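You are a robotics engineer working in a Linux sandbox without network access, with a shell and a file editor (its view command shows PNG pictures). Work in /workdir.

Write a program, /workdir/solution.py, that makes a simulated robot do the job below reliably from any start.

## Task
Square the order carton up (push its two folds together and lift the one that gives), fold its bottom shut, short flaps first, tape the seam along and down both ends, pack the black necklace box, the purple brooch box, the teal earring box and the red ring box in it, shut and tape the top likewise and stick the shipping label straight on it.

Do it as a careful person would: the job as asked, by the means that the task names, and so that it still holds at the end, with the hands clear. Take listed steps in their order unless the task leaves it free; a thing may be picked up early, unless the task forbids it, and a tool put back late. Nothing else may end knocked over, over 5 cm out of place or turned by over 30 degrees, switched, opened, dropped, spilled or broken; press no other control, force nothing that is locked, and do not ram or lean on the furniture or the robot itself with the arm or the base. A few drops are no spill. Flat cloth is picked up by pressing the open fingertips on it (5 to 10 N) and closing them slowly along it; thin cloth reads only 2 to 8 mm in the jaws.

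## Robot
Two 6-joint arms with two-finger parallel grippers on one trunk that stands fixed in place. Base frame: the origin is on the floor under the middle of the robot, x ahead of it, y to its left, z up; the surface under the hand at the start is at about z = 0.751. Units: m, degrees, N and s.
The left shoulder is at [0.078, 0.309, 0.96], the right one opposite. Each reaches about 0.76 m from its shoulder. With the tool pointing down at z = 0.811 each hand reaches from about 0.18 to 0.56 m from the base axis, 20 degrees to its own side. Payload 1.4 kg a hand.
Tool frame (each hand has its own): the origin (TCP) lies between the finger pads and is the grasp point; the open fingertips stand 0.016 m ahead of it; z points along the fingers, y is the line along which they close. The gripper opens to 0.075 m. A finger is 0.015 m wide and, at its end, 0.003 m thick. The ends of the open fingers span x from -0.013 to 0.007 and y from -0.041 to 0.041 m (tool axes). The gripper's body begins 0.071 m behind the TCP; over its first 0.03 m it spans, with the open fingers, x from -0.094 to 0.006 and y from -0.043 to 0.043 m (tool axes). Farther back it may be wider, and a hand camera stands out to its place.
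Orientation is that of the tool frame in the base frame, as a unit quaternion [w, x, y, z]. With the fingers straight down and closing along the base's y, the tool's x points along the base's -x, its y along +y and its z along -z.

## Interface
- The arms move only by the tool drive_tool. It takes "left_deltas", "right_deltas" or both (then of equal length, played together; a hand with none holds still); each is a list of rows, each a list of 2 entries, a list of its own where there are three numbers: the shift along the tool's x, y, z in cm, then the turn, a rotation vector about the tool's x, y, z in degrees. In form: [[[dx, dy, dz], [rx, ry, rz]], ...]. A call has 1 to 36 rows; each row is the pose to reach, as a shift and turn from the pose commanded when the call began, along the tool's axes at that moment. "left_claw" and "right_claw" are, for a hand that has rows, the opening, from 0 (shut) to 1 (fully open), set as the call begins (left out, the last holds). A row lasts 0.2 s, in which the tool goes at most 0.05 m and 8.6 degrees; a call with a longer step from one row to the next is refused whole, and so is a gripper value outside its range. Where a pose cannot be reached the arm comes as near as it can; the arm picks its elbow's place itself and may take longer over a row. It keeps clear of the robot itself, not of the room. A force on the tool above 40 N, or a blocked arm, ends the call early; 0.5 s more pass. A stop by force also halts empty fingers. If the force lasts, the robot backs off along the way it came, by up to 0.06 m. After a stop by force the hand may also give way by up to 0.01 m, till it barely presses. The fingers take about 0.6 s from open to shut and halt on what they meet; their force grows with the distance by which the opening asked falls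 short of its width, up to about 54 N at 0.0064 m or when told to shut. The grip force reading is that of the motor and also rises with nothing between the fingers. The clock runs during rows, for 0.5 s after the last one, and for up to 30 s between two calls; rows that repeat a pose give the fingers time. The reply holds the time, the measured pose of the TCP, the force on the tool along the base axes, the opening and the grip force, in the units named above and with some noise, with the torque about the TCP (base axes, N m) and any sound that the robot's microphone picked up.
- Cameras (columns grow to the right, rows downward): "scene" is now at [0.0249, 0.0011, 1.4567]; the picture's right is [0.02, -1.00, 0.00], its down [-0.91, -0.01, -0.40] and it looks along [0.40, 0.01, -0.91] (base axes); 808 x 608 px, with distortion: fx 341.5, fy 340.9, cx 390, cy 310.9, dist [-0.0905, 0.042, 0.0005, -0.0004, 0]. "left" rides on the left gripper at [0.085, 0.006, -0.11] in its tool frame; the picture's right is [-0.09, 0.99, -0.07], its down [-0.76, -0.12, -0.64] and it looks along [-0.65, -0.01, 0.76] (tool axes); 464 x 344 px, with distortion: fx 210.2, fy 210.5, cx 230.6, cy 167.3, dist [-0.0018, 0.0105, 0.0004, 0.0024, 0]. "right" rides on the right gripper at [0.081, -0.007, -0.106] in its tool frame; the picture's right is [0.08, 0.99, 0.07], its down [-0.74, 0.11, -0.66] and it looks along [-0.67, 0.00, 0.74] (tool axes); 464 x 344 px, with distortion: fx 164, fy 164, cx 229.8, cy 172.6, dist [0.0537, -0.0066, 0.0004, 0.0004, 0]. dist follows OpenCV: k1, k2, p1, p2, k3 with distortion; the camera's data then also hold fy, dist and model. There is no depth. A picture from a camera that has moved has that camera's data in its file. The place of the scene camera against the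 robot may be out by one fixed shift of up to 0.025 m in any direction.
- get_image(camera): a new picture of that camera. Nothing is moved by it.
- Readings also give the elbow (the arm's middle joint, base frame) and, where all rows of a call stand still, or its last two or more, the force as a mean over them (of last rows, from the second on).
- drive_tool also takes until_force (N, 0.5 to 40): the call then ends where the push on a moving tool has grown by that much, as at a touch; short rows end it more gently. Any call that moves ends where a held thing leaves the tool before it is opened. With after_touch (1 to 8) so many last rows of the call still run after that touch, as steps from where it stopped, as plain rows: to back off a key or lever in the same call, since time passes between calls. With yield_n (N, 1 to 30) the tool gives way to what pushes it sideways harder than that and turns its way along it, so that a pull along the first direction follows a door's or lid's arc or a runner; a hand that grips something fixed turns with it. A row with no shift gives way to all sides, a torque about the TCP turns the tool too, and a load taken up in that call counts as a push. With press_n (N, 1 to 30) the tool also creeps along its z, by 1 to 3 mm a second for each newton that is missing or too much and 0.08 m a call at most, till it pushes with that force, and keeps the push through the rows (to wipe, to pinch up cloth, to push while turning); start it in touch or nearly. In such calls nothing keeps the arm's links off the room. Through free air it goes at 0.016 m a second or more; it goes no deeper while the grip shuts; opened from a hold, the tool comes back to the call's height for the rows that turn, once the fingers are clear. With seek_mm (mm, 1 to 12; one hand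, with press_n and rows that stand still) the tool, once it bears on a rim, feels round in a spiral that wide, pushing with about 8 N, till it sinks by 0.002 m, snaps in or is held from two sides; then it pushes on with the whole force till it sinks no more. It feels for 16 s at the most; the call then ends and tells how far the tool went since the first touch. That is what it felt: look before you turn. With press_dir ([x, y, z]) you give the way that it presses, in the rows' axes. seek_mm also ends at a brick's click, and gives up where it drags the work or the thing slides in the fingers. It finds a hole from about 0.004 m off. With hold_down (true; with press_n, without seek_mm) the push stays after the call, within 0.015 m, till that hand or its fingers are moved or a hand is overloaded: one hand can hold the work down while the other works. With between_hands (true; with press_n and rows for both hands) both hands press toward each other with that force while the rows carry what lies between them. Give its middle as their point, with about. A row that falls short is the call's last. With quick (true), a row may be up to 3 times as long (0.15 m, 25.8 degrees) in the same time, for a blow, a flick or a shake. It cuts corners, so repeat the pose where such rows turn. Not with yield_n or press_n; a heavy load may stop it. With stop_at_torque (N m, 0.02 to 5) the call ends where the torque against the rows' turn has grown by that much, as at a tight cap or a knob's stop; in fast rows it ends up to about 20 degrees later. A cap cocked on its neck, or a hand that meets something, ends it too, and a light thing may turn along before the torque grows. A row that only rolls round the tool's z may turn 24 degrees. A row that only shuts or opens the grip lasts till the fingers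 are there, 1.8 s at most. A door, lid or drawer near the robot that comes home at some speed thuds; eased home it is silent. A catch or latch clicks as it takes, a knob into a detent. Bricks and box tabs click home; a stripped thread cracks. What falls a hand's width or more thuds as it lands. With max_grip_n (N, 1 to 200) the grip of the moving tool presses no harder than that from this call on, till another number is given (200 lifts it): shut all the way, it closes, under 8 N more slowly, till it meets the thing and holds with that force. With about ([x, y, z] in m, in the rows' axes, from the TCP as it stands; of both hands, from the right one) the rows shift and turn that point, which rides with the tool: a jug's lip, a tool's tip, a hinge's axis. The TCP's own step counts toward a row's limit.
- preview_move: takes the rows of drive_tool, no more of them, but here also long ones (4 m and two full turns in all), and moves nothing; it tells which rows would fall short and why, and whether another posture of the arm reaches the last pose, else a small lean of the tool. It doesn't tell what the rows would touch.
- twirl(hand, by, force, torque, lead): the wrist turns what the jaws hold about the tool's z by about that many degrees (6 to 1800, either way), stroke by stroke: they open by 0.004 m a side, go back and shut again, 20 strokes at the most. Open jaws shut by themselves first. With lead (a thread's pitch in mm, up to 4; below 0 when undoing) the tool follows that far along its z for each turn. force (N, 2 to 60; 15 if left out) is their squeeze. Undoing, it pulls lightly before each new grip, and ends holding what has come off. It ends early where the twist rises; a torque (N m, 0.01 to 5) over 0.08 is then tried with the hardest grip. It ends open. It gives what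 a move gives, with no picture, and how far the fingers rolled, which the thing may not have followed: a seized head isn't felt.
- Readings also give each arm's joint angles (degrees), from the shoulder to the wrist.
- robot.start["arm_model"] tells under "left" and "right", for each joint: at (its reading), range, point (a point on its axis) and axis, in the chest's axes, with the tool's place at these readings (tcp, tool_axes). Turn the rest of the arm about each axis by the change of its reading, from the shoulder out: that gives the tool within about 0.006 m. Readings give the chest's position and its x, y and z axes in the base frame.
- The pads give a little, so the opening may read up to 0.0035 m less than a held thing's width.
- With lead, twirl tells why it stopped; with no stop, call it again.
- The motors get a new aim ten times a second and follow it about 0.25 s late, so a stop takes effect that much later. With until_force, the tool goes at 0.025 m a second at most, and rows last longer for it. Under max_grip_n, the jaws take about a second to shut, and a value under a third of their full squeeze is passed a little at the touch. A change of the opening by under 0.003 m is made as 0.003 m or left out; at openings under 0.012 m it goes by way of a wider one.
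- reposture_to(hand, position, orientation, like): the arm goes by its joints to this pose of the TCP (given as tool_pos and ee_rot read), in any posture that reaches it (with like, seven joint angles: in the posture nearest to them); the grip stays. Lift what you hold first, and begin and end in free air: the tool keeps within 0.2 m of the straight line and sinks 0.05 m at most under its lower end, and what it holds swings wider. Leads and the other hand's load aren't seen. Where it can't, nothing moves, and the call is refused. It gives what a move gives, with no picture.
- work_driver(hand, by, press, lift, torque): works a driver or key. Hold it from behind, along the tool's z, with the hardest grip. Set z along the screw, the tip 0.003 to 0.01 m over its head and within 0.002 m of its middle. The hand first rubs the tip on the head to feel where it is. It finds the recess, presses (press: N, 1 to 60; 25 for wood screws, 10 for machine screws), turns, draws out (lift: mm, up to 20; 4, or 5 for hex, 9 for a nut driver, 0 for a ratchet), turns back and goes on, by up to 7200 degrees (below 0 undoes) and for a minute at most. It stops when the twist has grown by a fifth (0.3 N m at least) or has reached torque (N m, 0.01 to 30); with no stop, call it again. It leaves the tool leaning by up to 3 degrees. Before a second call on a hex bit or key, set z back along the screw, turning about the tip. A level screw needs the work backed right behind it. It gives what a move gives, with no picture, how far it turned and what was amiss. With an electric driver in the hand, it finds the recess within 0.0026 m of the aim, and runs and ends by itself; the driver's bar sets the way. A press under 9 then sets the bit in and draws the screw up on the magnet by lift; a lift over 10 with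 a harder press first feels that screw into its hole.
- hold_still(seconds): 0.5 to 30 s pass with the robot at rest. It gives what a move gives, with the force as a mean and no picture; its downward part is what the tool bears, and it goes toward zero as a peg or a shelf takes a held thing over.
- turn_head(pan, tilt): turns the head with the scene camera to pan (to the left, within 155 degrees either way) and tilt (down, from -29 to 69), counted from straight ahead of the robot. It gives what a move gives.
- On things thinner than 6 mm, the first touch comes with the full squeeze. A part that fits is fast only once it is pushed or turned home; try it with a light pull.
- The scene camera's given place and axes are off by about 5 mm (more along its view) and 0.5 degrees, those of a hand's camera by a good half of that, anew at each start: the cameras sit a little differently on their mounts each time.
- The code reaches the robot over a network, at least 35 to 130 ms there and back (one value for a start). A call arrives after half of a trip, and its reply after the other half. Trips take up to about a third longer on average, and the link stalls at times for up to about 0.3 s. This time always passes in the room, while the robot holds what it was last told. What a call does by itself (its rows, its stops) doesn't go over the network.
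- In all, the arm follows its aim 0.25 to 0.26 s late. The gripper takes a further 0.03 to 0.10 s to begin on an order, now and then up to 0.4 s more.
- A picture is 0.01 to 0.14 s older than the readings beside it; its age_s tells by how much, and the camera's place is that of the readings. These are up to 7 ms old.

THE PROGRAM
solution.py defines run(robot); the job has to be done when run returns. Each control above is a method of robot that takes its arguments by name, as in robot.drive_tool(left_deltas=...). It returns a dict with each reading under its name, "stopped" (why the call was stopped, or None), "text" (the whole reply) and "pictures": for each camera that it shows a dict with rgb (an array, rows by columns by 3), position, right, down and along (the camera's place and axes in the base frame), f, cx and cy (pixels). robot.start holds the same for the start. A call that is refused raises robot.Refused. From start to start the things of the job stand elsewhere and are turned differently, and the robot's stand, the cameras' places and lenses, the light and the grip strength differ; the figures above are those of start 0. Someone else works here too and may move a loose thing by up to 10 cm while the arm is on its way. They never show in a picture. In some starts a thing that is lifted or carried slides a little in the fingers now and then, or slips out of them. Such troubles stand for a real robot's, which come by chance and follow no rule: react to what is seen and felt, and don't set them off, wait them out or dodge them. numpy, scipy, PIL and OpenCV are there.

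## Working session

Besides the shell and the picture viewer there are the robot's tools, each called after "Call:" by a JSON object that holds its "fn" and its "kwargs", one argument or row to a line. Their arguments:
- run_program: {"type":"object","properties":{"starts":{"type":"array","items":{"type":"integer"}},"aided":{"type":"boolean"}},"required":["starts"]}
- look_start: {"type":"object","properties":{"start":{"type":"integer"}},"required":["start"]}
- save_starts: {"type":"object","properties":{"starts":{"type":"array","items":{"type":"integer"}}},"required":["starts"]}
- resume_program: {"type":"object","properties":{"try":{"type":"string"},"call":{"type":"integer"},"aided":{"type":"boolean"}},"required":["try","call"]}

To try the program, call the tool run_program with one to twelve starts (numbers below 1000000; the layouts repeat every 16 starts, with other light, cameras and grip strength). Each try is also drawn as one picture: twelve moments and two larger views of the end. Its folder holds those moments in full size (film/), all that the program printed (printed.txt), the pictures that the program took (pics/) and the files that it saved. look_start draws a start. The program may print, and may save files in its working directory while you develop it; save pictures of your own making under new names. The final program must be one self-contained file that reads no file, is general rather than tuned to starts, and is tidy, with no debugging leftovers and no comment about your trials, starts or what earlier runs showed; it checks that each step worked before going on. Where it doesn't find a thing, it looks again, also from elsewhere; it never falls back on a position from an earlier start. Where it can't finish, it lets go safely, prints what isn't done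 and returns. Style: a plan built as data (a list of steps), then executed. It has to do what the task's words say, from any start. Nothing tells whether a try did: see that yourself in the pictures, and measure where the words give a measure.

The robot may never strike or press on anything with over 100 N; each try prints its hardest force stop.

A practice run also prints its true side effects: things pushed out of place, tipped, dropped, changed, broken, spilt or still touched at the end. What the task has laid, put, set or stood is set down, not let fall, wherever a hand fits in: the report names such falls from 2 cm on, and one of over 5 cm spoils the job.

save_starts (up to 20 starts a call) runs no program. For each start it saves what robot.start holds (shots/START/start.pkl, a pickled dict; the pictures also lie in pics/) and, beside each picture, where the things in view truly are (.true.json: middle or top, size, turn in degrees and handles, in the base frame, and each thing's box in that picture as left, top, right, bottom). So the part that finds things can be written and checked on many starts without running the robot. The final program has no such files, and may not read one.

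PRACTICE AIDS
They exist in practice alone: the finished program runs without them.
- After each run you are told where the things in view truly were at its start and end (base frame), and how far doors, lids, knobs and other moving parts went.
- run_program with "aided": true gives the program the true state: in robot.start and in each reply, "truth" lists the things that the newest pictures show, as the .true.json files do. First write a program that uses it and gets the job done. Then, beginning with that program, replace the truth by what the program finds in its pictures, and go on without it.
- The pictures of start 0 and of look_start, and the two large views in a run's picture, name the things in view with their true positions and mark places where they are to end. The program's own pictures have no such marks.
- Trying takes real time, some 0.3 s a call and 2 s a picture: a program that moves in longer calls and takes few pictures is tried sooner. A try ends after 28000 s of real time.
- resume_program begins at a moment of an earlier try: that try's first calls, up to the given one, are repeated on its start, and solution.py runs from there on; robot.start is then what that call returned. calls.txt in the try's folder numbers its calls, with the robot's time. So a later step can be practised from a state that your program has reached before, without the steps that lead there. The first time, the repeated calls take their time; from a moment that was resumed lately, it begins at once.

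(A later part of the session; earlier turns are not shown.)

View /tmp/m.png

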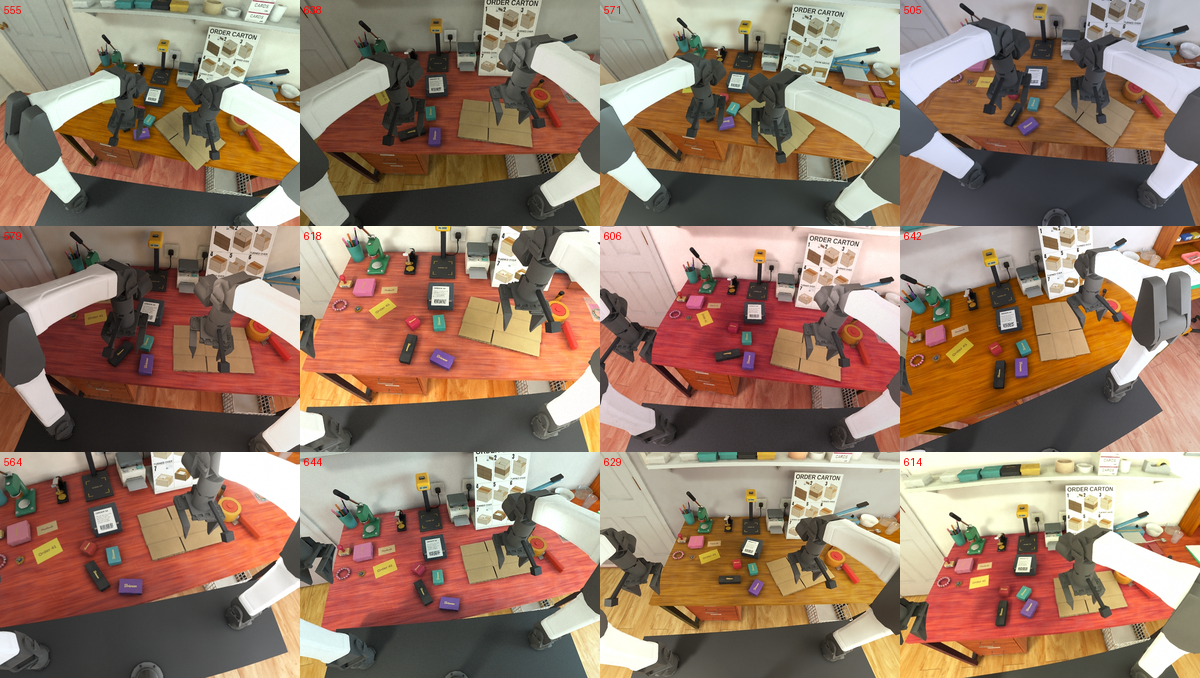

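Call:
{"fn": "run_program", "kwargs": {
  "starts": [555,638,571,505,579,618,606,642,564,644,629,614],
  "aided": true
}}

```text
start 555: the program ran to its end; ended at 874 s after 510 calls; force stops 0; side effects: none; picture: runs/113_start555/film.png
truly, at the start (base frame, m): black necklace box middle [0.503, 0.251, 0.767], turned 124.0 degrees; order carton inside top [0.503, -0.051, 0.829], turned -135.0 degrees; purple brooch box middle [0.437, 0.13, 0.769], turned 19.0 degrees; teal earring box middle [0.532, 0.101, 0.768], turned -110.0 degrees; red ring box middle [0.6, 0.167, 0.773], turned -106.0 degrees; shipping label middle [0.689, 0.094, 0.828], turned -95.0 degrees; order carton back bottom flap middle [0.371, -0.123, 0.763], turned to 0.0 degrees (shut 90.0, open 0.0); order carton right bottom flap middle [0.35, -0.149, 0.757], turned to -0.0 degrees (shut 90.0, open 0.0); order carton back wall middle [0.431, -0.183, 0.763], turned to 178.0 degrees (shut 90.0, open 0.0); order carton front bottom flap middle [0.474, -0.021, 0.755], turned to 0.0 degrees (shut 90.0, open 0.0); order carton back top flap middle [0.49, -0.242, 0.763], turned to 0.0 degrees (shut 90.0, open 0.0); order carton left bottom flap middle [0.499, 0.0, 0.761], turned to 0.0 degrees (shut 90.0, open 0.0); order carton left wall middle [0.556, -0.057, 0.761], turned to 2.0 degrees (shut 90.0, open 0.0); order carton front top flap middle [0.593, -0.14, 0.755], turned to 0.0 degrees (shut 90.0, open 0.0); order carton left top flap middle [0.613, -0.115, 0.761], turned to 0.0 degrees (shut 90.0, open 0.0)
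truly, at the end (base frame, m): red ring box middle [0.497, -0.266, 0.779], turned 44.0 degrees; shipping label middle [0.446, -0.229, 0.851], turned -136.0 degrees
truly, parts that move: order carton back bottom flap turns from 90 (shut) to 0 (open) degrees: 0 at the start, -6.7 to 90.3 on the way, 90 at the end; order carton right bottom flap turns from 90 (shut) to 0 (open) degrees: -0 at the start, -0.1 to 166 on the way, 89.7 at the end; order carton back wall turns from 90 (shut) to 0 (open) degrees: 178 at the start, 45 to 178 on the way, 92.7 at the end; order carton front bottom flap turns from 90 (shut) to 0 (open) degrees: 0 at the start, -1.3 to 90.4 on the way, 90 at the end; order carton back top flap turns from 90 (shut) to 0 (open) degrees: 0 at the start, -1.6 to 90.3 on the way, 90.3 at the end; order carton left bottom flap turns from 90 (shut) to 0 (open) degrees: 0 at the start, 0 to 162.2 on the way, 89.7 at the end; order carton left wall turns from 90 (shut) to 0 (open) degrees: 2 at the start, 2 to 135 on the way, 87.3 at the end; order carton front top flap turns from 90 (shut) to 0 (open) degrees: 0 at the start, -1.1 to 90.3 on the way, 90.3 at the end
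ALL DONE

start 638: the program ran to its end; ended at 861 s after 497 calls; force stops 0; side effects: none; picture: runs/113_start638/film.png
truly, at the start (base frame, m): black necklace box middle [0.437, 0.129, 0.77], turned 14.0 degrees; order carton inside top [0.446, -0.202, 0.831], turned -106.0 degrees; purple brooch box middle [0.405, 0.022, 0.772], turned -95.0 degrees; teal earring box middle [0.542, 0.036, 0.771], turned -88.0 degrees; red ring box middle [0.607, 0.113, 0.776], turned -99.0 degrees; shipping label middle [0.685, -0.004, 0.831], turned -90.0 degrees; order carton back bottom flap middle [0.366, -0.331, 0.766], turned to 0.0 degrees (shut 90.0, open 0.0); order carton front bottom flap middle [0.405, -0.191, 0.757], turned to 0.0 degrees (shut 90.0, open 0.0); order carton left bottom flap middle [0.417, -0.161, 0.763], turned to 0.0 degrees (shut 90.0, open 0.0); order carton right bottom flap middle [0.361, -0.363, 0.76], turned to -0.0 degrees (shut 90.0, open 0.0); order carton back wall middle [0.447, -0.353, 0.766], turned to 178.0 degrees (shut 90.0, open 0.0); order carton left wall middle [0.495, -0.182, 0.763], turned to 2.0 degrees (shut 90.0, open 0.0); order carton back top flap middle [0.528, -0.376, 0.766], turned to 0.0 degrees (shut 90.0, open 0.0); order carton front top flap middle [0.568, -0.236, 0.757], turned to 0.0 degrees (shut 90.0, open 0.0); order carton left top flap middle [0.573, -0.204, 0.763], turned to 0.0 degrees (shut 90.0, open 0.0); label feeder middle [0.711, -0.004, 0.793], turned -90.0 degrees
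truly, at the end (base frame, m): red ring box middle [0.498, -0.272, 0.782], turned 44.0 degrees; shipping label middle [0.453, -0.238, 0.854], turned -135.0 degrees
truly, parts that move: order carton back bottom flap turns from 90 (shut) to 0 (open) degrees: 0 at the start, -9.2 to 90.3 on the way, 90 at the end; order carton front bottom flap turns from 90 (shut) to 0 (open) degrees: 0 at the start, -0.6 to 90.4 on the way, 90 at the end; order carton left bottom flap turns from 90 (shut) to 0 (open) degrees: 0 at the start, 0 to 165.7 on the way, 89.8 at the end; order carton right bottom flap turns from 90 (shut) to 0 (open) degrees: -0 at the start, -0 to 166.9 on the way, 89.7 at the end; order carton back wall turns from 90 (shut) to 0 (open) degrees: 178 at the start, 45 to 178 on the way, 92.6 at the end; order carton left wall turns from 90 (shut) to 0 (open) degrees: 2 at the start, 2 to 135 on the way, 87.4 at the end; order carton back top flap turns from 90 (shut) to 0 (open) degrees: 0 at the start, -2.5 to 90.3 on the way, 90.3 at the end; order carton front top flap turns from 90 (shut) to 0 (open) degrees: 0 at the start, -1.3 to 90.3 on the way, 90.3 at the end
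ALL DONE

start 571: the program ran to its end; ended at 1078 s after 617 calls; force stops 0; side effects: none; picture: runs/113_start571/film.png
truly, at the start (base frame, m): black necklace box middle [0.503, 0.251, 0.767], turned 124.0 degrees; order carton inside top [0.503, -0.051, 0.829], turned -135.0 degrees; purple brooch box middle [0.437, 0.131, 0.769], turned 19.0 degrees; teal earring box middle [0.532, 0.101, 0.768], turned -110.0 degrees; red ring box middle [0.6, 0.167, 0.773], turned -106.0 degrees; shipping label middle [0.689, 0.095, 0.828], turned -95.0 degrees; order carton back bottom flap middle [0.371, -0.123, 0.763], turned to 0.0 degrees (shut 90.0, open 0.0); order carton right bottom flap middle [0.35, -0.149, 0.757], turned to -0.0 degrees (shut 90.0, open 0.0); order carton back wall middle [0.431, -0.183, 0.763], turned to 178.0 degrees (shut 90.0, open 0.0); order carton front bottom flap middle [0.474, -0.021, 0.755], turned to 0.0 degrees (shut 90.0, open 0.0); order carton left bottom flap middle [0.499, 0.0, 0.761], turned to 0.0 degrees (shut 90.0, open 0.0); order carton back top flap middle [0.49, -0.242, 0.763], turned to 0.0 degrees (shut 90.0, open 0.0); order carton left wall middle [0.556, -0.057, 0.761], turned to 2.0 degrees (shut 90.0, open 0.0); order carton front top flap middle [0.593, -0.14, 0.755], turned to 0.0 degrees (shut 90.0, open 0.0); order carton left top flap middle [0.613, -0.114, 0.761], turned to 0.0 degrees (shut 90.0, open 0.0)
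truly, at the end (base frame, m): red ring box middle [0.5, -0.272, 0.779], turned 47.0 degrees; shipping label middle [0.446, -0.233, 0.851], turned -135.0 degrees
truly, parts that move: order carton back bottom flap turns from 90 (shut) to 0 (open) degrees: 0 at the start, -6.8 to 90.3 on the way, 90 at the end; order carton right bottom flap turns from 90 (shut) to 0 (open) degrees: -0 at the start, -2.6 to 165.4 on the way, 89.7 at the end; order carton back wall turns from 90 (shut) to 0 (open) degrees: 178 at the start, 45 to 178 on the way, 92.6 at the end; order carton front bottom flap turns from 90 (shut) to 0 (open) degrees: 0 at the start, -0.9 to 90.4 on the way, 90 at the end; order carton left bottom flap turns from 90 (shut) to 0 (open) degrees: 0 at the start, -0.1 to 164.6 on the way, 89.7 at the end; order carton back top flap turns from 90 (shut) to 0 (open) degrees: 0 at the start, -2.4 to 90.3 on the way, 90.3 at the end; order carton left wall turns from 90 (shut) to 0 (open) degrees: 2 at the start, 2 to 135 on the way, 87.4 at the end; order carton front top flap turns from 90 (shut) to 0 (open) degrees: 0 at the start, -1.3 to 90.4 on the way, 90.3 at the end
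TROUBLE 6 pack_box the teal earring box is not between the fingers #345
NO 6 is_packed
TROUBLE 6 pack_box the teal earring box is not between the fingers #366
NO 6 is_packed
TROUBLE 6 take_out_fallen_box the right arm is too short for a move #388
NO 6 is_packed
ALL DONE

start 505: the program ran to its end; ended at 851 s after 503 calls; force stops 0; side effects: none; picture: runs/113_start505/film.png
truly, at the start (base frame, m): black necklace box middle [0.378, 0.259, 0.759], turned -107.0 degrees; order carton inside top [0.454, -0.065, 0.82], turned -124.0 degrees; purple brooch box middle [0.32, 0.173, 0.761], turned -134.0 degrees; teal earring box middle [0.445, 0.169, 0.76], turned -94.0 degrees; red ring box middle [0.499, 0.29, 0.765], turned -102.0 degrees; shipping label middle [0.582, 0.181, 0.82], turned -88.0 degrees; order carton back bottom flap middle [0.339, -0.162, 0.755], turned to 0.0 degrees (shut 90.0, open 0.0); order carton front bottom flap middle [0.419, -0.041, 0.746], turned to 0.0 degrees (shut 90.0, open 0.0); order carton right bottom flap middle [0.324, -0.191, 0.749], turned to -0.0 degrees (shut 90.0, open 0.0); order carton left bottom flap middle [0.44, -0.016, 0.752], turned to 0.0 degrees (shut 90.0, open 0.0); order carton back wall middle [0.409, -0.209, 0.755], turned to 178.0 degrees (shut 90.0, open 0.0); order carton left wall middle [0.507, -0.061, 0.752], turned to 2.0 degrees (shut 90.0, open 0.0); order carton back top flap middle [0.479, -0.255, 0.755], turned to 0.0 degrees (shut 90.0, open 0.0); order carton front top flap middle [0.559, -0.135, 0.746], turned to 0.0 degrees (shut 90.0, open 0.0); order carton left top flap middle [0.575, -0.106, 0.752], turned to 0.0 degrees (shut 90.0, open 0.0); label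 feeder middle [0.608, 0.182, 0.782], turned -88.0 degrees
truly, at the end (base frame, m): red ring box middle [0.474, -0.28, 0.771], turned 40.0 degrees; shipping label middle [0.424, -0.241, 0.843], turned -136.0 degrees
truly, parts that move: order carton back bottom flap turns from 90 (shut) to 0 (open) degrees: 0 at the start, -6 to 90.3 on the way, 90 at the end; order carton front bottom flap turns from 90 (shut) to 0 (open) degrees: 0 at the start, -0.5 to 90.4 on the way, 90 at the end; order carton right bottom flap turns from 90 (shut) to 0 (open) degrees: -0 at the start, -0 to 166.4 on the way, 89.7 at the end; order carton left bottom flap turns from 90 (shut) to 0 (open) degrees: 0 at the start, -1 to 165.4 on the way, 89.9 at the end; order carton back wall turns from 90 (shut) to 0 (open) degrees: 178 at the start, 45 to 178 on the way, 92.7 at the end; order carton left wall turns from 90 (shut) to 0 (open) degrees: 2 at the start, 2 to 135 on the way, 87.3 at the end; order carton back top flap turns from 90 (shut) to 0 (open) degrees: 0 at the start, -3.2 to 90.3 on the way, 90.3 at the end; order carton front top flap turns from 90 (shut) to 0 (open) degrees: 0 at the start, -1.1 to 90.3 on the way, 90.3 at the end
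ALL DONE

start 579: the program ran to its end; ended at 835 s after 489 calls; force stops 0; side effects: none; picture: runs/113_start579/film.png
truly, at the start (base frame, m): order carton middle [0.466, -0.129, 0.746], turned -87.0 degrees; black necklace box middle [0.392, 0.201, 0.759], turned -120.0 degrees; order carton inside top [0.424, -0.131, 0.82], turned -87.0 degrees; purple brooch box middle [0.351, 0.082, 0.761], turned -90.0 degrees; teal earring box middle [0.457, 0.096, 0.76], turned -101.0 degrees; red ring box middle [0.498, 0.204, 0.765], turned -83.0 degrees; shipping label middle [0.595, 0.101, 0.82], turned -95.0 degrees; order carton left bottom flap middle [0.384, -0.101, 0.752], turned to 0.0 degrees (shut 90.0, open 0.0); order carton front bottom flap middle [0.382, -0.133, 0.746], turned to 0.0 degrees (shut 90.0, open 0.0); order carton left wall middle [0.465, -0.097, 0.752], turned to 2.0 degrees (shut 90.0, open 0.0); order carton back bottom flap middle [0.389, -0.278, 0.755], turned to 0.0 degrees (shut 90.0, open 0.0); order carton back wall middle [0.473, -0.274, 0.755], turned to 178.0 degrees (shut 90.0, open 0.0); order carton left top flap middle [0.545, -0.093, 0.752], turned to 0.0 degrees (shut 90.0, open 0.0); order carton front top flap middle [0.55, -0.126, 0.746], turned to 0.0 degrees (shut 90.0, open 0.0); order carton back top flap middle [0.557, -0.27, 0.755], turned to 0.0 degrees (shut 90.0, open 0.0); label feeder middle [0.621, 0.099, 0.782], turned -95.0 degrees
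truly, at the end (base frame, m): red ring box middle [0.483, -0.27, 0.771], turned 130.0 degrees; shipping label middle [0.431, -0.229, 0.843], turned -138.0 degrees
truly, parts that move: order carton left bottom flap turns from 90 (shut) to 0 (open) degrees: 0 at the start, 0 to 164.1 on the way, 89.9 at the end; order carton front bottom flap turns from 90 (shut) to 0 (open) degrees: 0 at the start, -1.6 to 90.4 on the way, 90 at the end; order carton left wall turns from 90 (shut) to 0 (open) degrees: 2 at the start, 2 to 135 on the way, 87.3 at the end; order carton back bottom flap turns from 90 (shut) to 0 (open) degrees: 0 at the start, -7.1 to 90.3 on the way, 90 at the end; order carton back wall turns from 90 (shut) to 0 (open) degrees: 178 at the start, 45 to 178 on the way, 92.7 at the end; order carton left top flap turns from 90 (shut) to 0 (open) degrees: 0 at the start, -0.5 to 128.6 on the way, 90 at the end; order carton front top flap turns from 90 (shut) to 0 (open) degrees: 0 at the start, -0.8 to 90.4 on the way, 90.3 at the end; order carton back top flap turns from 90 (shut) to 0 (open) degrees: 0 at the start, -3.2 to 90.3 on the way, 90.3 at the end
ALL DONE

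start 618: the program ran to its end; ended at 865 s after 515 calls; force stops 0; side effects: none; picture: runs/113_start618/film.png
truly, at the start (base frame, m): order carton middle [0.531, -0.232, 0.758], turned -111.0 degrees; black necklace box middle [0.4, 0.118, 0.77], turned 75.0 degrees; order carton inside top [0.492, -0.217, 0.832], turned -111.0 degrees; purple brooch box middle [0.342, -0.016, 0.772], turned 149.0 degrees; teal earring box middle [0.52, -0.013, 0.771], turned -88.0 degrees; red ring box middle [0.525, 0.101, 0.776], turned -51.0 degrees; shipping label middle [0.628, -0.027, 0.831], turned -96.0 degrees; order carton back bottom flap middle [0.399, -0.336, 0.766], turned to 0.0 degrees (shut 90.0, open 0.0); order carton front bottom flap middle [0.452, -0.201, 0.758], turned to 0.0 degrees (shut 90.0, open 0.0); order carton left bottom flap middle [0.468, -0.172, 0.764], turned to 0.0 degrees (shut 90.0, open 0.0); order carton back wall middle [0.478, -0.367, 0.766], turned to 178.0 degrees (shut 90.0, open 0.0); order carton left wall middle [0.543, -0.202, 0.764], turned to 2.0 degrees (shut 90.0, open 0.0); order carton back top flap middle [0.556, -0.398, 0.766], turned to 0.0 degrees (shut 90.0, open 0.0); order carton front top flap middle [0.609, -0.263, 0.758], turned to 0.0 degrees (shut 90.0, open 0.0); order carton left top flap middle [0.618, -0.232, 0.764], turned to 0.0 degrees (shut 90.0, open 0.0); flower brooch middle [0.639, 0.374, 0.761], turned 174.0 degrees
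truly, at the end (base frame, m): order carton middle [0.408, -0.264, 0.805], turned 134.0 degrees; order carton inside top [0.461, -0.212, 0.763], turned 134.0 degrees; red ring box middle [0.5, -0.272, 0.782], turned 132.0 degrees; shipping label middle [0.447, -0.235, 0.854], turned -136.0 degrees
truly, parts that move: order carton back bottom flap turns from 90 (shut) to 0 (open) degrees: 0 at the start, -7.5 to 90.3 on the way, 90 at the end; order carton front bottom flap turns from 90 (shut) to 0 (open) degrees: 0 at the start, -4.7 to 90.4 on the way, 90.1 at the end; order carton left bottom flap turns from 90 (shut) to 0 (open) degrees: 0 at the start, 0 to 162.1 on the way, 89.8 at the end; order carton back wall turns from 90 (shut) to 0 (open) degrees: 178 at the start, 45 to 178 on the way, 90.3 at the end; order carton left wall turns from 90 (shut) to 0 (open) degrees: 2 at the start, 2 to 135 on the way, 89.7 at the end; order carton back top flap turns from 90 (shut) to 0 (open) degrees: 0 at the start, -3.2 to 90.3 on the way, 90.3 at the end; order carton front top flap turns from 90 (shut) to 0 (open) degrees: 0 at the start, -1 to 90.3 on the way, 90.3 at the end; order carton left top flap turns from 90 (shut) to 0 (open) degrees: 0 at the start, 0 to 128.5 on the way, 90 at the end
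TROUBLE 5 pack_box the purple brooch box is not between the fingers #282
NO 5 is_packed
ALL DONE

start 606: the program ran to its end; ended at 852 s after 516 calls; force stops 0; side effects: none; picture: runs/113_start606/film.png
truly, at the start (base frame, m): order carton middle [0.486, -0.214, 0.757], turned -106.0 degrees; black necklace box middle [0.437, 0.129, 0.77], turned 14.0 degrees; order carton inside top [0.446, -0.202, 0.831], turned -106.0 degrees; purple brooch box middle [0.405, 0.022, 0.772], turned -95.0 degrees; teal earring box middle [0.542, 0.036, 0.771], turned -88.0 degrees; red ring box middle [0.607, 0.113, 0.776], turned -99.0 degrees; shipping label middle [0.685, -0.004, 0.831], turned -90.0 degrees; order carton back bottom flap middle [0.366, -0.331, 0.766], turned to 0.0 degrees (shut 90.0, open 0.0); order carton front bottom flap middle [0.405, -0.191, 0.757], turned to 0.0 degrees (shut 90.0, open 0.0); order carton left bottom flap middle [0.417, -0.161, 0.763], turned to 0.0 degrees (shut 90.0, open 0.0); order carton back wall middle [0.447, -0.353, 0.766], turned to 178.0 degrees (shut 90.0, open 0.0); order carton left wall middle [0.495, -0.182, 0.763], turned to 2.0 degrees (shut 90.0, open 0.0); order carton back top flap middle [0.528, -0.376, 0.766], turned to 0.0 degrees (shut 90.0, open 0.0); order carton front top flap middle [0.568, -0.236, 0.757], turned to 0.0 degrees (shut 90.0, open 0.0); order carton left top flap middle [0.573, -0.204, 0.763], turned to 0.0 degrees (shut 90.0, open 0.0)
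truly, at the end (base frame, m): red ring box middle [0.496, -0.272, 0.782], turned 45.0 degrees; shipping label middle [0.446, -0.237, 0.854], turned -137.0 degrees
truly, parts that move: order carton back bottom flap turns from 90 (shut) to 0 (open) degrees: 0 at the start, -8.6 to 90.3 on the way, 90 at the end; order carton front bottom flap turns from 90 (shut) to 0 (open) degrees: 0 at the start, -0.7 to 90.3 on the way, 90 at the end; order carton left bottom flap turns from 90 (shut) to 0 (open) degrees: 0 at the start, 0 to 163.8 on the way, 89.8 at the end; order carton back wall turns from 90 (shut) to 0 (open) degrees: 178 at the start, 45 to 178 on the way, 92.7 at the end; order carton left wall turns from 90 (shut) to 0 (open) degrees: 2 at the start, 2 to 135 on the way, 87.3 at the end; order carton back top flap turns from 90 (shut) to 0 (open) degrees: 0 at the start, -3.3 to 90.3 on the way, 90.3 at the end; order carton front top flap turns from 90 (shut) to 0 (open) degrees: 0 at the start, -1.3 to 90.3 on the way, 90.3 at the end; order carton left top flap turns from 90 (shut) to 0 (open) degrees: 0 at the start, 0 to 128.5 on the way, 90 at the end
TROUBLE 7 pack_box a move was stopped (stopped in row 4 (left hand): the held thing left the tool; the commanded pose is now the measured one) #324
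NO 7 is_packed
ALL DONE

start 642: the program ran to its end; ended at 864 s after 515 calls; force stops 0; side effects: none; picture: runs/113_start642/film.png
truly, at the start (base frame, m): order carton middle [0.402, -0.263, 0.756], turned -14.0 degrees; black necklace box middle [0.342, 0.07, 0.769], turned -110.0 degrees; order carton inside top [0.392, -0.304, 0.83], turned -14.0 degrees; purple brooch box middle [0.332, -0.029, 0.771], turned 73.0 degrees; teal earring box middle [0.425, -0.071, 0.77], turned -86.0 degrees; red ring box middle [0.472, 0.055, 0.775], turned -76.0 degrees; shipping label middle [0.575, -0.05, 0.83], turned -101.0 degrees; order carton left bottom flap middle [0.351, -0.333, 0.762], turned to 0.0 degrees (shut 90.0, open 0.0); order carton front bottom flap middle [0.381, -0.345, 0.756], turned to 0.0 degrees (shut 90.0, open 0.0); order carton left wall middle [0.37, -0.255, 0.762], turned to 2.0 degrees (shut 90.0, open 0.0); order carton left top flap middle [0.389, -0.177, 0.762], turned to 0.0 degrees (shut 90.0, open 0.0); order carton front top flap middle [0.422, -0.181, 0.756], turned to 0.0 degrees (shut 90.0, open 0.0); order carton back bottom flap middle [0.522, -0.379, 0.765], turned to 0.0 degrees (shut 90.0, open 0.0); order carton back wall middle [0.542, -0.298, 0.765], turned to 178.0 degrees (shut 90.0, open 0.0); flower brooch middle [0.557, 0.351, 0.76], turned 176.0 degrees; order carton back top flap middle [0.562, -0.216, 0.765], turned to 0.0 degrees (shut 90.0, open 0.0)
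truly, at the end (base frame, m): order carton inside top [0.464, -0.216, 0.762], turned 136.0 degrees; red ring box middle [0.499, -0.272, 0.781], turned 136.0 degrees; shipping label middle [0.441, -0.232, 0.853], turned -134.0 degrees
truly, parts that move: order carton left bottom flap turns from 90 (shut) to 0 (open) degrees: 0 at the start, -0.1 to 161.9 on the way, 89.8 at the end; order carton front bottom flap turns from 90 (shut) to 0 (open) degrees: 0 at the start, -4.1 to 90.4 on the way, 90.1 at the end; order carton left wall turns from 90 (shut) to 0 (open) degrees: 2 at the start, 2 to 135 on the way, 87.7 at the end; order carton left top flap turns from 90 (shut) to 0 (open) degrees: 0 at the start, -0.1 to 128.5 on the way, 90 at the end; order carton front top flap turns from 90 (shut) to 0 (open) degrees: 0 at the start, -0.4 to 90.3 on the way, 90.3 at the end; order carton back bottom flap turns from 90 (shut) to 0 (open) degrees: 0 at the start, -13.2 to 90.3 on the way, 90.1 at the end; order carton back wall turns from 90 (shut) to 0 (open) degrees: 178 at the start, 45 to 178 on the way, 92.3 at the end; order carton back top flap turns from 90 (shut) to 0 (open) degrees: 0 at the start, -3.1 to 90.3 on the way, 90.3 at the end
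ALL DONE

start 564: the program ran to its end; ended at 881 s after 505 calls; force stops 0; side effects: none; picture: runs/113_start564/film.png
truly, at the start (base frame, m): order carton middle [0.477, -0.191, 0.746], turned -85.0 degrees; black necklace box middle [0.321, 0.123, 0.758], turned 115.0 degrees; order carton inside top [0.435, -0.195, 0.82], turned -85.0 degrees; purple brooch box middle [0.253, 0.003, 0.76], turned 168.0 degrees; teal earring box middle [0.393, 0.051, 0.759], turned -87.0 degrees; red ring box middle [0.445, 0.149, 0.764], turned -36.0 degrees; shipping label middle [0.531, 0.06, 0.82], turned -84.0 degrees; order carton front bottom flap middle [0.393, -0.199, 0.746], turned to 0.0 degrees (shut 90.0, open 0.0); order carton left bottom flap middle [0.393, -0.166, 0.752], turned to 0.0 degrees (shut 90.0, open 0.0); order carton back bottom flap middle [0.407, -0.343, 0.754], turned to 0.0 degrees (shut 90.0, open 0.0); order carton left wall middle [0.474, -0.159, 0.752], turned to 2.0 degrees (shut 90.0, open 0.0); flower brooch middle [0.46, 0.455, 0.749], turned -174.0 degrees; order carton back wall middle [0.491, -0.335, 0.754], turned to 178.0 degrees (shut 90.0, open 0.0); order slip middle [0.482, 0.333, 0.745], turned -69.0 degrees; bead bracelet middle [0.469, 0.557, 0.751]; order carton left top flap middle [0.554, -0.151, 0.752], turned to 0.0 degrees (shut 90.0, open 0.0)
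truly, at the end (base frame, m): order carton inside top [0.462, -0.212, 0.751], turned 132.0 degrees; red ring box middle [0.494, -0.273, 0.771], turned 135.0 degrees; shipping label middle [0.443, -0.232, 0.842], turned -137.0 degrees
truly, parts that move: order carton front bottom flap turns from 90 (shut) to 0 (open) degrees: 0 at the start, -0.8 to 90.4 on the way, 90 at the end; order carton left bottom flap turns from 90 (shut) to 0 (open) degrees: 0 at the start, 0 to 165.7 on the way, 89.9 at the end; order carton back bottom flap turns from 90 (shut) to 0 (open) degrees: 0 at the start, -5.9 to 90.3 on the way, 90 at the end; order carton left wall turns from 90 (shut) to 0 (open) degrees: 2 at the start, 2 to 135 on the way, 87.8 at the end; order carton back wall turns from 90 (shut) to 0 (open) degrees: 178 at the start, 45 to 178 on the way, 92.2 at the end; order carton left top flap turns from 90 (shut) to 0 (open) degrees: 0 at the start, 0 to 128.6 on the way, 90 at the end; order carton front top flap turns from 90 (shut) to 0 (open) degrees: 0 at the start, -1.3 to 90.3 on the way, 90.3 at the end; eyelet press lever turns from 0 (shut) to 50 (open) degrees: -0 at the start, -0 to -0 on the way, -0 at the end
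ALL DONE

start 644: the program ran to its end; ended at 879 s after 515 calls; force stops 0; side effects: none; picture: runs/113_start644/film.png
truly, at the start (base frame, m): order carton middle [0.477, -0.191, 0.746], turned -85.0 degrees; black necklace box middle [0.321, 0.123, 0.758], turned 115.0 degrees; order carton inside top [0.435, -0.195, 0.82], turned -85.0 degrees; purple brooch box middle [0.253, 0.003, 0.76], turned 168.0 degrees; teal earring box middle [0.393, 0.051, 0.759], turned -87.0 degrees; red ring box middle [0.445, 0.149, 0.764], turned -36.0 degrees; shipping label middle [0.531, 0.06, 0.82], turned -84.0 degrees; order carton front bottom flap middle [0.393, -0.199, 0.746], turned to 0.0 degrees (shut 90.0, open 0.0); order carton left bottom flap middle [0.393, -0.166, 0.752], turned to 0.0 degrees (shut 90.0, open 0.0); order carton back bottom flap middle [0.407, -0.343, 0.754], turned to 0.0 degrees (shut 90.0, open 0.0); order carton left wall middle [0.474, -0.159, 0.752], turned to 2.0 degrees (shut 90.0, open 0.0); order carton back wall middle [0.491, -0.335, 0.754], turned to 178.0 degrees (shut 90.0, open 0.0); flower brooch middle [0.46, 0.455, 0.749], turned -174.0 degrees; order carton left top flap middle [0.554, -0.151, 0.752], turned to 0.0 degrees (shut 90.0, open 0.0); order carton front top flap middle [0.56, -0.183, 0.746], turned to 0.0 degrees (shut 90.0, open 0.0); order slip middle [0.482, 0.333, 0.745], turned -69.0 degrees
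truly, at the end (base frame, m): order carton middle [0.397, -0.263, 0.793], turned 133.0 degrees; order carton inside top [0.452, -0.213, 0.751], turned 133.0 degrees; red ring box middle [0.487, -0.271, 0.771], turned 134.0 degrees; shipping label middle [0.432, -0.233, 0.842], turned -137.0 degrees
truly, parts that move: order carton front bottom flap turns from 90 (shut) to 0 (open) degrees: 0 at the start, -0.3 to 90.4 on the way, 90 at the end; order carton left bottom flap turns from 90 (shut) to 0 (open) degrees: 0 at the start, 0 to 164.7 on the way, 89.9 at the end; order carton back bottom flap turns from 90 (shut) to 0 (open) degrees: 0 at the start, -6 to 90.3 on the way, 90 at the end; order carton left wall turns from 90 (shut) to 0 (open) degrees: 2 at the start, 2 to 135 on the way, 87.8 at the end; order carton back wall turns from 90 (shut) to 0 (open) degrees: 178 at the start, 45 to 178 on the way, 92.2 at the end; order carton left top flap turns from 90 (shut) to 0 (open) degrees: 0 at the start, -1.2 to 128.6 on the way, 90 at the end; order carton front top flap turns from 90 (shut) to 0 (open) degrees: 0 at the start, -1.9 to 90.3 on the way, 90.3 at the end; eyelet press lever turns from 0 (shut) to 50 (open) degrees: -0 at the start, -0 to -0 on the way, -0 at the end
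TROUBLE 2 put_gun_back the tape gun is not in the hand #202
ALL DONE

start 629: the program ran to its end; ended at 887 s after 520 calls; force stops 0; side effects: none; picture: runs/113_start629/film.png
truly, at the start (base frame, m): order carton middle [0.475, -0.264, 0.758], turned -75.0 degrees; black necklace box middle [0.454, 0.093, 0.771], turned 178.0 degrees; order carton inside top [0.435, -0.275, 0.832], turned -75.0 degrees; purple brooch box middle [0.391, -0.053, 0.773], turned -123.0 degrees; teal earring box middle [0.516, -0.046, 0.772], turned -81.0 degrees; red ring box middle [0.558, 0.049, 0.777], turned -83.0 degrees; shipping label middle [0.644, -0.043, 0.832], turned -112.0 degrees; order carton left bottom flap middle [0.389, -0.253, 0.764], turned to 0.0 degrees (shut 90.0, open 0.0); order carton front bottom flap middle [0.394, -0.286, 0.758], turned to 0.0 degrees (shut 90.0, open 0.0); order carton left wall middle [0.467, -0.232, 0.764], turned to 2.0 degrees (shut 90.0, open 0.0); order carton back bottom flap middle [0.432, -0.426, 0.767], turned to 0.0 degrees (shut 90.0, open 0.0); order carton left top flap middle [0.545, -0.211, 0.764], turned to 0.0 degrees (shut 90.0, open 0.0); order carton front top flap middle [0.557, -0.242, 0.758], turned to 0.0 degrees (shut 90.0, open 0.0); order carton back wall middle [0.513, -0.404, 0.767], turned to 178.0 degrees (shut 90.0, open 0.0); order carton back top flap middle [0.594, -0.382, 0.767], turned to 0.0 degrees (shut 90.0, open 0.0); flower brooch middle [0.652, 0.35, 0.761], turned 176.0 degrees
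truly, at the end (base frame, m): red ring box middle [0.491, -0.268, 0.783], turned 135.0 degrees; shipping label middle [0.44, -0.229, 0.854], turned -136.0 degrees
truly, parts that move: order carton left bottom flap turns from 90 (shut) to 0 (open) degrees: 0 at the start, 0 to 162.6 on the way, 89.8 at the end; order carton front bottom flap turns from 90 (shut) to 0 (open) degrees: 0 at the start, -2.8 to 90.4 on the way, 90 at the end; order carton left wall turns from 90 (shut) to 0 (open) degrees: 2 at the start, 2 to 135 on the way, 87.4 at the end; order carton back bottom flap turns from 90 (shut) to 0 (open) degrees: 0 at the start, -6.5 to 90.3 on the way, 90 at the end; order carton left top flap turns from 90 (shut) to 0 (open) degrees: 0 at the start, -0.2 to 128.6 on the way, 90 at the end; order carton front top flap turns from 90 (shut) to 0 (open) degrees: 0 at the start, -0.9 to 90.3 on the way, 90.3 at the end; order carton back wall turns from 90 (shut) to 0 (open) degrees: 178 at the start, 45 to 178 on the way, 92.6 at the end; order carton back top flap turns from 90 (shut) to 0 (open) degrees: 0 at the start, -2.9 to 90.3 on the way, 90.3 at the end
ALL DONE

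start 614: the program ran to its end; ended at 831 s after 499 calls; force stops 0; side effects: none; picture: runs/113_start614/film.png
truly, at the start (base frame, m): order carton middle [0.486, -0.188, 0.757], turned -92.0 degrees; black necklace box middle [0.434, 0.191, 0.77], turned -96.0 degrees; order carton inside top [0.443, -0.186, 0.831], turned -92.0 degrees; purple brooch box middle [0.436, 0.056, 0.772], turned -122.0 degrees; teal earring box middle [0.528, 0.078, 0.771], turned -124.0 degrees; red ring box middle [0.557, 0.179, 0.776], turned -98.0 degrees; shipping label middle [0.682, 0.064, 0.831], turned -100.0 degrees; order carton left bottom flap middle [0.406, -0.152, 0.763], turned to 0.0 degrees (shut 90.0, open 0.0); order carton front bottom flap middle [0.401, -0.185, 0.757], turned to 0.0 degrees (shut 90.0, open 0.0); order carton left wall middle [0.487, -0.155, 0.763], turned to 2.0 degrees (shut 90.0, open 0.0); order carton back bottom flap middle [0.396, -0.329, 0.766], turned to 0.0 degrees (shut 90.0, open 0.0); order carton back wall middle [0.48, -0.333, 0.766], turned to 178.0 degrees (shut 90.0, open 0.0); order carton left top flap middle [0.567, -0.158, 0.763], turned to 0.0 degrees (shut 90.0, open 0.0); order carton front top flap middle [0.57, -0.191, 0.757], turned to 0.0 degrees (shut 90.0, open 0.0); order carton back top flap middle [0.564, -0.336, 0.766], turned to 0.0 degrees (shut 90.0, open 0.0); flower brooch middle [0.667, 0.463, 0.76], turned 175.0 degrees
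truly, at the end (base frame, m): red ring box middle [0.485, -0.27, 0.782], turned 132.0 degrees; shipping label middle [0.434, -0.231, 0.854], turned -138.0 degrees
truly, parts that move: order carton left bottom flap turns from 90 (shut) to 0 (open) degrees: 0 at the start, 0 to 163 on the way, 89.8 at the end; order carton front bottom flap turns from 90 (shut) to 0 (open) degrees: 0 at the start, -3.7 to 90.4 on the way, 90.1 at the end; order carton left wall turns from 90 (shut) to 0 (open) degrees: 2 at the start, 2 to 135 on the way, 87.3 at the end; order carton back bottom flap turns from 90 (shut) to 0 (open) degrees: 0 at the start, -6.1 to 90.3 on the way, 90 at the end; order carton back wall turns from 90 (shut) to 0 (open) degrees: 178 at the start, 45 to 178 on the way, 92.7 at the end; order carton left top flap turns from 90 (shut) to 0 (open) degrees: 0 at the start, -0.1 to 128.6 on the way, 90 at the end; order carton front top flap turns from 90 (shut) to 0 (open) degrees: 0 at the start, -1.1 to 90.3 on the way, 90.3 at the end; order carton back top flap turns from 90 (shut) to 0 (open) degrees: 0 at the start, -2.3 to 90.3 on the way, 90.3 at the end
TROUBLE 4 pack_box the black necklace box is not between the fingers #223
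NO 4 is_packed
ALL DONE
```

```bash
cd /workdir; grep -n "SEE teal\|TROUBLE\|^>> 6 \|SEE carton" runs/113_start571/log.txt | awk -F: '$1>440 && $1<620' | cut -c1-150 | head -40; for k in "flat carton" "carton s" "label" "tape gun" "red ring" "black" "purple" "teal"; do echo "$k: $(grep -H "SEE $k" runs/113_start*/log.txt | sed -E 's/.*start([0-9]+).*SEE [a-z ]* ([slr]) (-?[0-9.]+) .*/\3 \2 \1/' | sort -n | head -5 | tr '\n' ';')"; done
```

```text
448:  SEE carton s 0.59 [408 -367] y-91 sk93 [0 0 1 1] ERR [1 -1 -1] 0.0 sk0 [0 0 -1 0] 
476:  SEE carton s 0.58 [407 -367] y-91 sk93 [1 0 1 1] ERR [0 -1 -1] -0.2 sk0 [1 0 -1 0] here 0.58 gulf 1
486:>> 6 0 place_carton
488:  SEE carton s 0.60 [406 -367] y-91 sk93 [0 0 1 1] ERR [1 -1 -1] 0.0 sk0 [0 0 -1 0] 
490:>> 6 1 take_out_fallen_box
492:>> 6 2 pack_box
494:  SEE teal earring box s 3.11 [601 99] y163 ERR [-2 -1 -1] 2.3 
497:  SEE teal earring box l 2.80 [601 101] y161 ERR [-2 2 -1] 0.1 
500:TROUBLE pack_box the teal earring box is not between the fingers [2686, 2601] pick_box(job, "left", name, grasp_to_pass)
502:>> 6 - let_go
507:>> 6 - look_again
509:  SEE carton s 0.60 [406 -367] y-91 sk93 [0 0 1 1] ERR [1 -1 -1] -0.0 sk0 [1 0 -1 0] 
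510:  SEE teal earring box s 2.54 [613 126] y168 ERR [-2 -1 -1] 1.3 True
521:>> 6 - is_packed
523:>> 6 0 place_carton
525:  SEE carton s 0.60 [406 -367] y-91 sk93 [1 0 1 1] ERR [1 -1 -1] -0.0 sk0 [1 0 -1 0] 
527:>> 6 1 take_out_fallen_box
529:>> 6 2 pack_box
531:  SEE teal earring box s 2.92 [613 126] y169 ERR [-3 -1 -1] 2.0 
534:  SEE teal earring box l 2.52 [611 129] y170 ERR [-5 2 -1] 3.0 
540:TROUBLE pack_box the teal earring box is not between the fingers [2687, 2621] set_box_down(job, "left", beside_carton(job), handy=True)
542:>> 6 - let_go
547:>> 6 - look_again
549:  SEE carton s 0.60 [406 -367] y-91 sk93 [1 0 1 1] ERR [1 0 -1] 0.0 sk0 [1 0 -1 0] 
559:>> 6 - is_packed
561:>> 6 0 place_carton
563:  SEE carton s 0.60 [406 -367] y-91 sk93 [1 0 1 1] ERR [1 -1 -1] -0.0 sk0 [1 0 -1 0] 
565:>> 6 1 take_out_fallen_box
570:  SEE teal earring box r 1.51 [428 -328] y86 ERR [-187 -454 35] -81.3 [  7.564 180.    -17.676  -0.004  11.486]
573:  SEE teal earring box r 0.79 [430 -324] y86 ERR [-185 -451 -1] -80.6 
576:  SEE teal earring box s 2.65 [613 126] y169 ERR [-3 -1 -1] 1.9 
577:TROUBLE take_out_fallen_box the right arm is too short for a move [2673, 2591] pick_box(job, "right", name, partial(grasp_to_pass, hand="right"))
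579:>> 6 - let_go
580:>> 6 - look_again
582:  SEE carton s 0.60 [406 -367] y-91 sk93 [1 0 1 1] ERR [1 0 -1] 0.0 sk0 [1 0 -1 0] 
592:>> 6 - is_packed
594:  SEE teal earring box r -0.23 [473 -306] y44 ERR [-142 -432 5] 57.3 
596:  SEE teal earring box s 0.28 [388 -344] y141 ERR [-228 -470 5] -26.3 
601:  SEE teal earring box r 1.10 [429 -327] y86 ERR [-187 -453 5] -81.2 
606:  SEE teal earring box l -0.39 [386 -338] y-7 ERR [-229 -464 5] 6.1 
flat carton: 0.56 s 505;0.58 s 606;0.58 s 618;0.59 s 638;0.60 s 564;
carton s: 0.46 s 505;0.46 s 618;0.47 s 505;0.47 s 564;0.47 s 618;
label: 0.62 s 618;0.65 s 564;0.66 s 642;0.70 s 638;0.71 s 555;
tape gun: 0.50 s 571;0.50 s 571;0.51 s 571;0.51 s 571;0.51 s 571;
red ring: 0.00 r 606;2.03 r 642;2.03 s 614;2.07 s 644;2.11 s 505;
black: 2.32 r 629;2.44 r 644;2.46 r 505;2.49 r 614;2.53 r 564;
purple: 2.15 s 642;2.51 r 642;2.53 r 644;2.58 r 505;2.61 r 629;
teal: -0.39 l 571;-0.23 r 571;0.28 s 571;0.79 r 571;1.10 r 571;
```

```bash
cd /workdir && sed -n '494,501p;531,541p;511,520p' runs/113_start571/log.txt | cut -c1-200; grep -h "SEE label" runs/113_start618/log.txt | cut -c1-100; sed -n '/^def see_held_label/,/^def look_around/p' dev/see.py; for r in 113_start618:282 113_start614:223; do grep -B4 -A0 "^TROUBLE" runs/${r%:*}/log.txt | cut -c1-130; grep -A14 "^TROUBLE" runs/${r%:*}/log.txt | grep "SEE.*box" | cut -c1-100; done
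```

```text
  SEE teal earring box s 3.11 [601 99] y163 ERR [-2 -1 -1] 2.3 
#342 t=596 l[607 96 838] e[2 -1 -2] f[1 0 -1] g71.8  
PIC 343l 
  SEE teal earring box l 2.80 [601 101] y161 ERR [-2 2 -1] 0.1 
#344 t=598 l[605 98 802] e[0 -2 22] f[5 -1 -9] g71.6  label[0.689,0.095,0.829] y-95 t0
#345 t=604 l[609 97 792] e[4 -3 12] f[2 0 -5] g0.6  label[0.689,0.095,0.828] y-95 t0
TROUBLE pack_box the teal earring box is not between the fingers [2686, 2601] pick_box(job, "left", name, grasp_to_pass)
PIC 346s 
  SEE red ring box s 2.25 [596 178] y74 ERR [-2 -2 -1] -3.8 True
PIC 353s 
  SEE tape gun s 0.50 [575 -425] y-141 A ERR [-4 1 -1] 180.0 
PIC 354s 
  SEE tape gun s 0.50 [575 -425] y-140 A ERR [-4 1 -1] -179.0 
#355 t=617 r[510 -431 987] e[-2 0 0] f[1 0 0] g74.8  
#356 t=618 r[511 -431 988] e[-2 1 1] f[1 0 -1] g74.8  
PIC 357r 
#358 t=621 r[260 -513 1019] e[2 -2 -1] f[0 0 1] g74.8  
  SEE tape gun r 0.99 [575 -429] y39 A ERR [-4 -3 -1] -0.0 
  SEE teal earring box s 2.92 [613 126] y169 ERR [-3 -1 -1] 2.0 
#361 t=625 l[619 122 835] e[-4 -1 -4] f[-1 0 2] g71.6  
PIC 362l 
  SEE teal earring box l 2.52 [611 129] y170 ERR [-5 2 -1] 3.0 
#363 t=627 l[619 126 794] e[-2 -1 14] f[5 -1 -6] g71.6  
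#364 t=633 l[619 118 794] e[-2 -9 14] f[4 1 -5] g45.8  label[0.69,0.095,0.829] y-95 t0
#365 t=636 l[620 132 829] e[-1 5 0] f[1 -1 -1] g11.0  
  tune set_box_down [0.4 -0.088 138] 7.8 0:lsnug-15@-36
#366 t=639 l[409 -95 829] e[1 0 -1] f[0 0 1] g0.0  label[0.69,0.094,0.828] y-95 t0
TROUBLE pack_box the teal earring box is not between the fingers [2687, 2621] set_box_down(job, "left", beside_carton(job), handy=True)
PIC 367s 
  SEE label s 2.54 [623 -28] y-6 ERR [-2 -1 0] 0.1 
  SEE label s 2.63 [623 -28] y-6 ERR [-2 -1 0] 0.0 
  SEE label s 2.66 [623 -28] y-6 ERR [-2 -1 0] 0.1 
  SEE label s 0.62 [440 -229] y-46 ERR [-1 2 5] 0.3 droop 31
  SEE label s 0.78 [444 -234] y-46 ERR [-3 3 7] -0.0 droop 25
  SEE label s 2.50 [443 -235] y-46 ERR [-1 0 1] 0.1 
def see_held_label(job, way):
    """The label in the left hand, which should point a certain way."""
    p, R = job.arm["left"].pose
    for _ in range(2):
        share, label = find_held_label(job.rig.look("scene"), p + R @ TIP, way)
        note_seen(job, "label", share, label, job.view, 'droop %.0f' % math.degrees(math.asin(-label.R[2, 0])))
        if share > 0.3:
            return label
    raise Trouble("the label is not in the hand")


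def look_around(job):
PIC 280r 
  SEE purple brooch box r 3.81 [387 -35] y123 ERR [-1 0 0] -0.8 
#281 t=460 r[399 -51 797] e[1 0 9] f[0 1 -3] g74.6  
#282 t=465 r[402 -46 796] e[5 5 8] f[-1 0 -4] g0.0  
TROUBLE pack_box the purple brooch box is not between the fingers [2688, 2601] pick_box(job, "right", name, grasp_to_pack)
  SEE purple brooch box s 2.86 [452 -74] y131 ERR [0 0 0] -0.2 True
PIC 221l 
  SEE black necklace box l 3.22 [427 193] y174 ERR [-3 1 -1] -0.4 
#222 t=355 l[427 192 781] e[0 -1 0] f[0 0 -1] g63.8  
#223 t=359 l[426 192 778] e[-1 0 -2] f[0 0 1] g0.0  
TROUBLE pack_box the black necklace box is not between the fingers [2686, 2601] pick_box(job, "left", name, grasp_to_pass)
  SEE black necklace box s 2.84 [458 273] y165 ERR [-1 0 -1] 0.3 True
```

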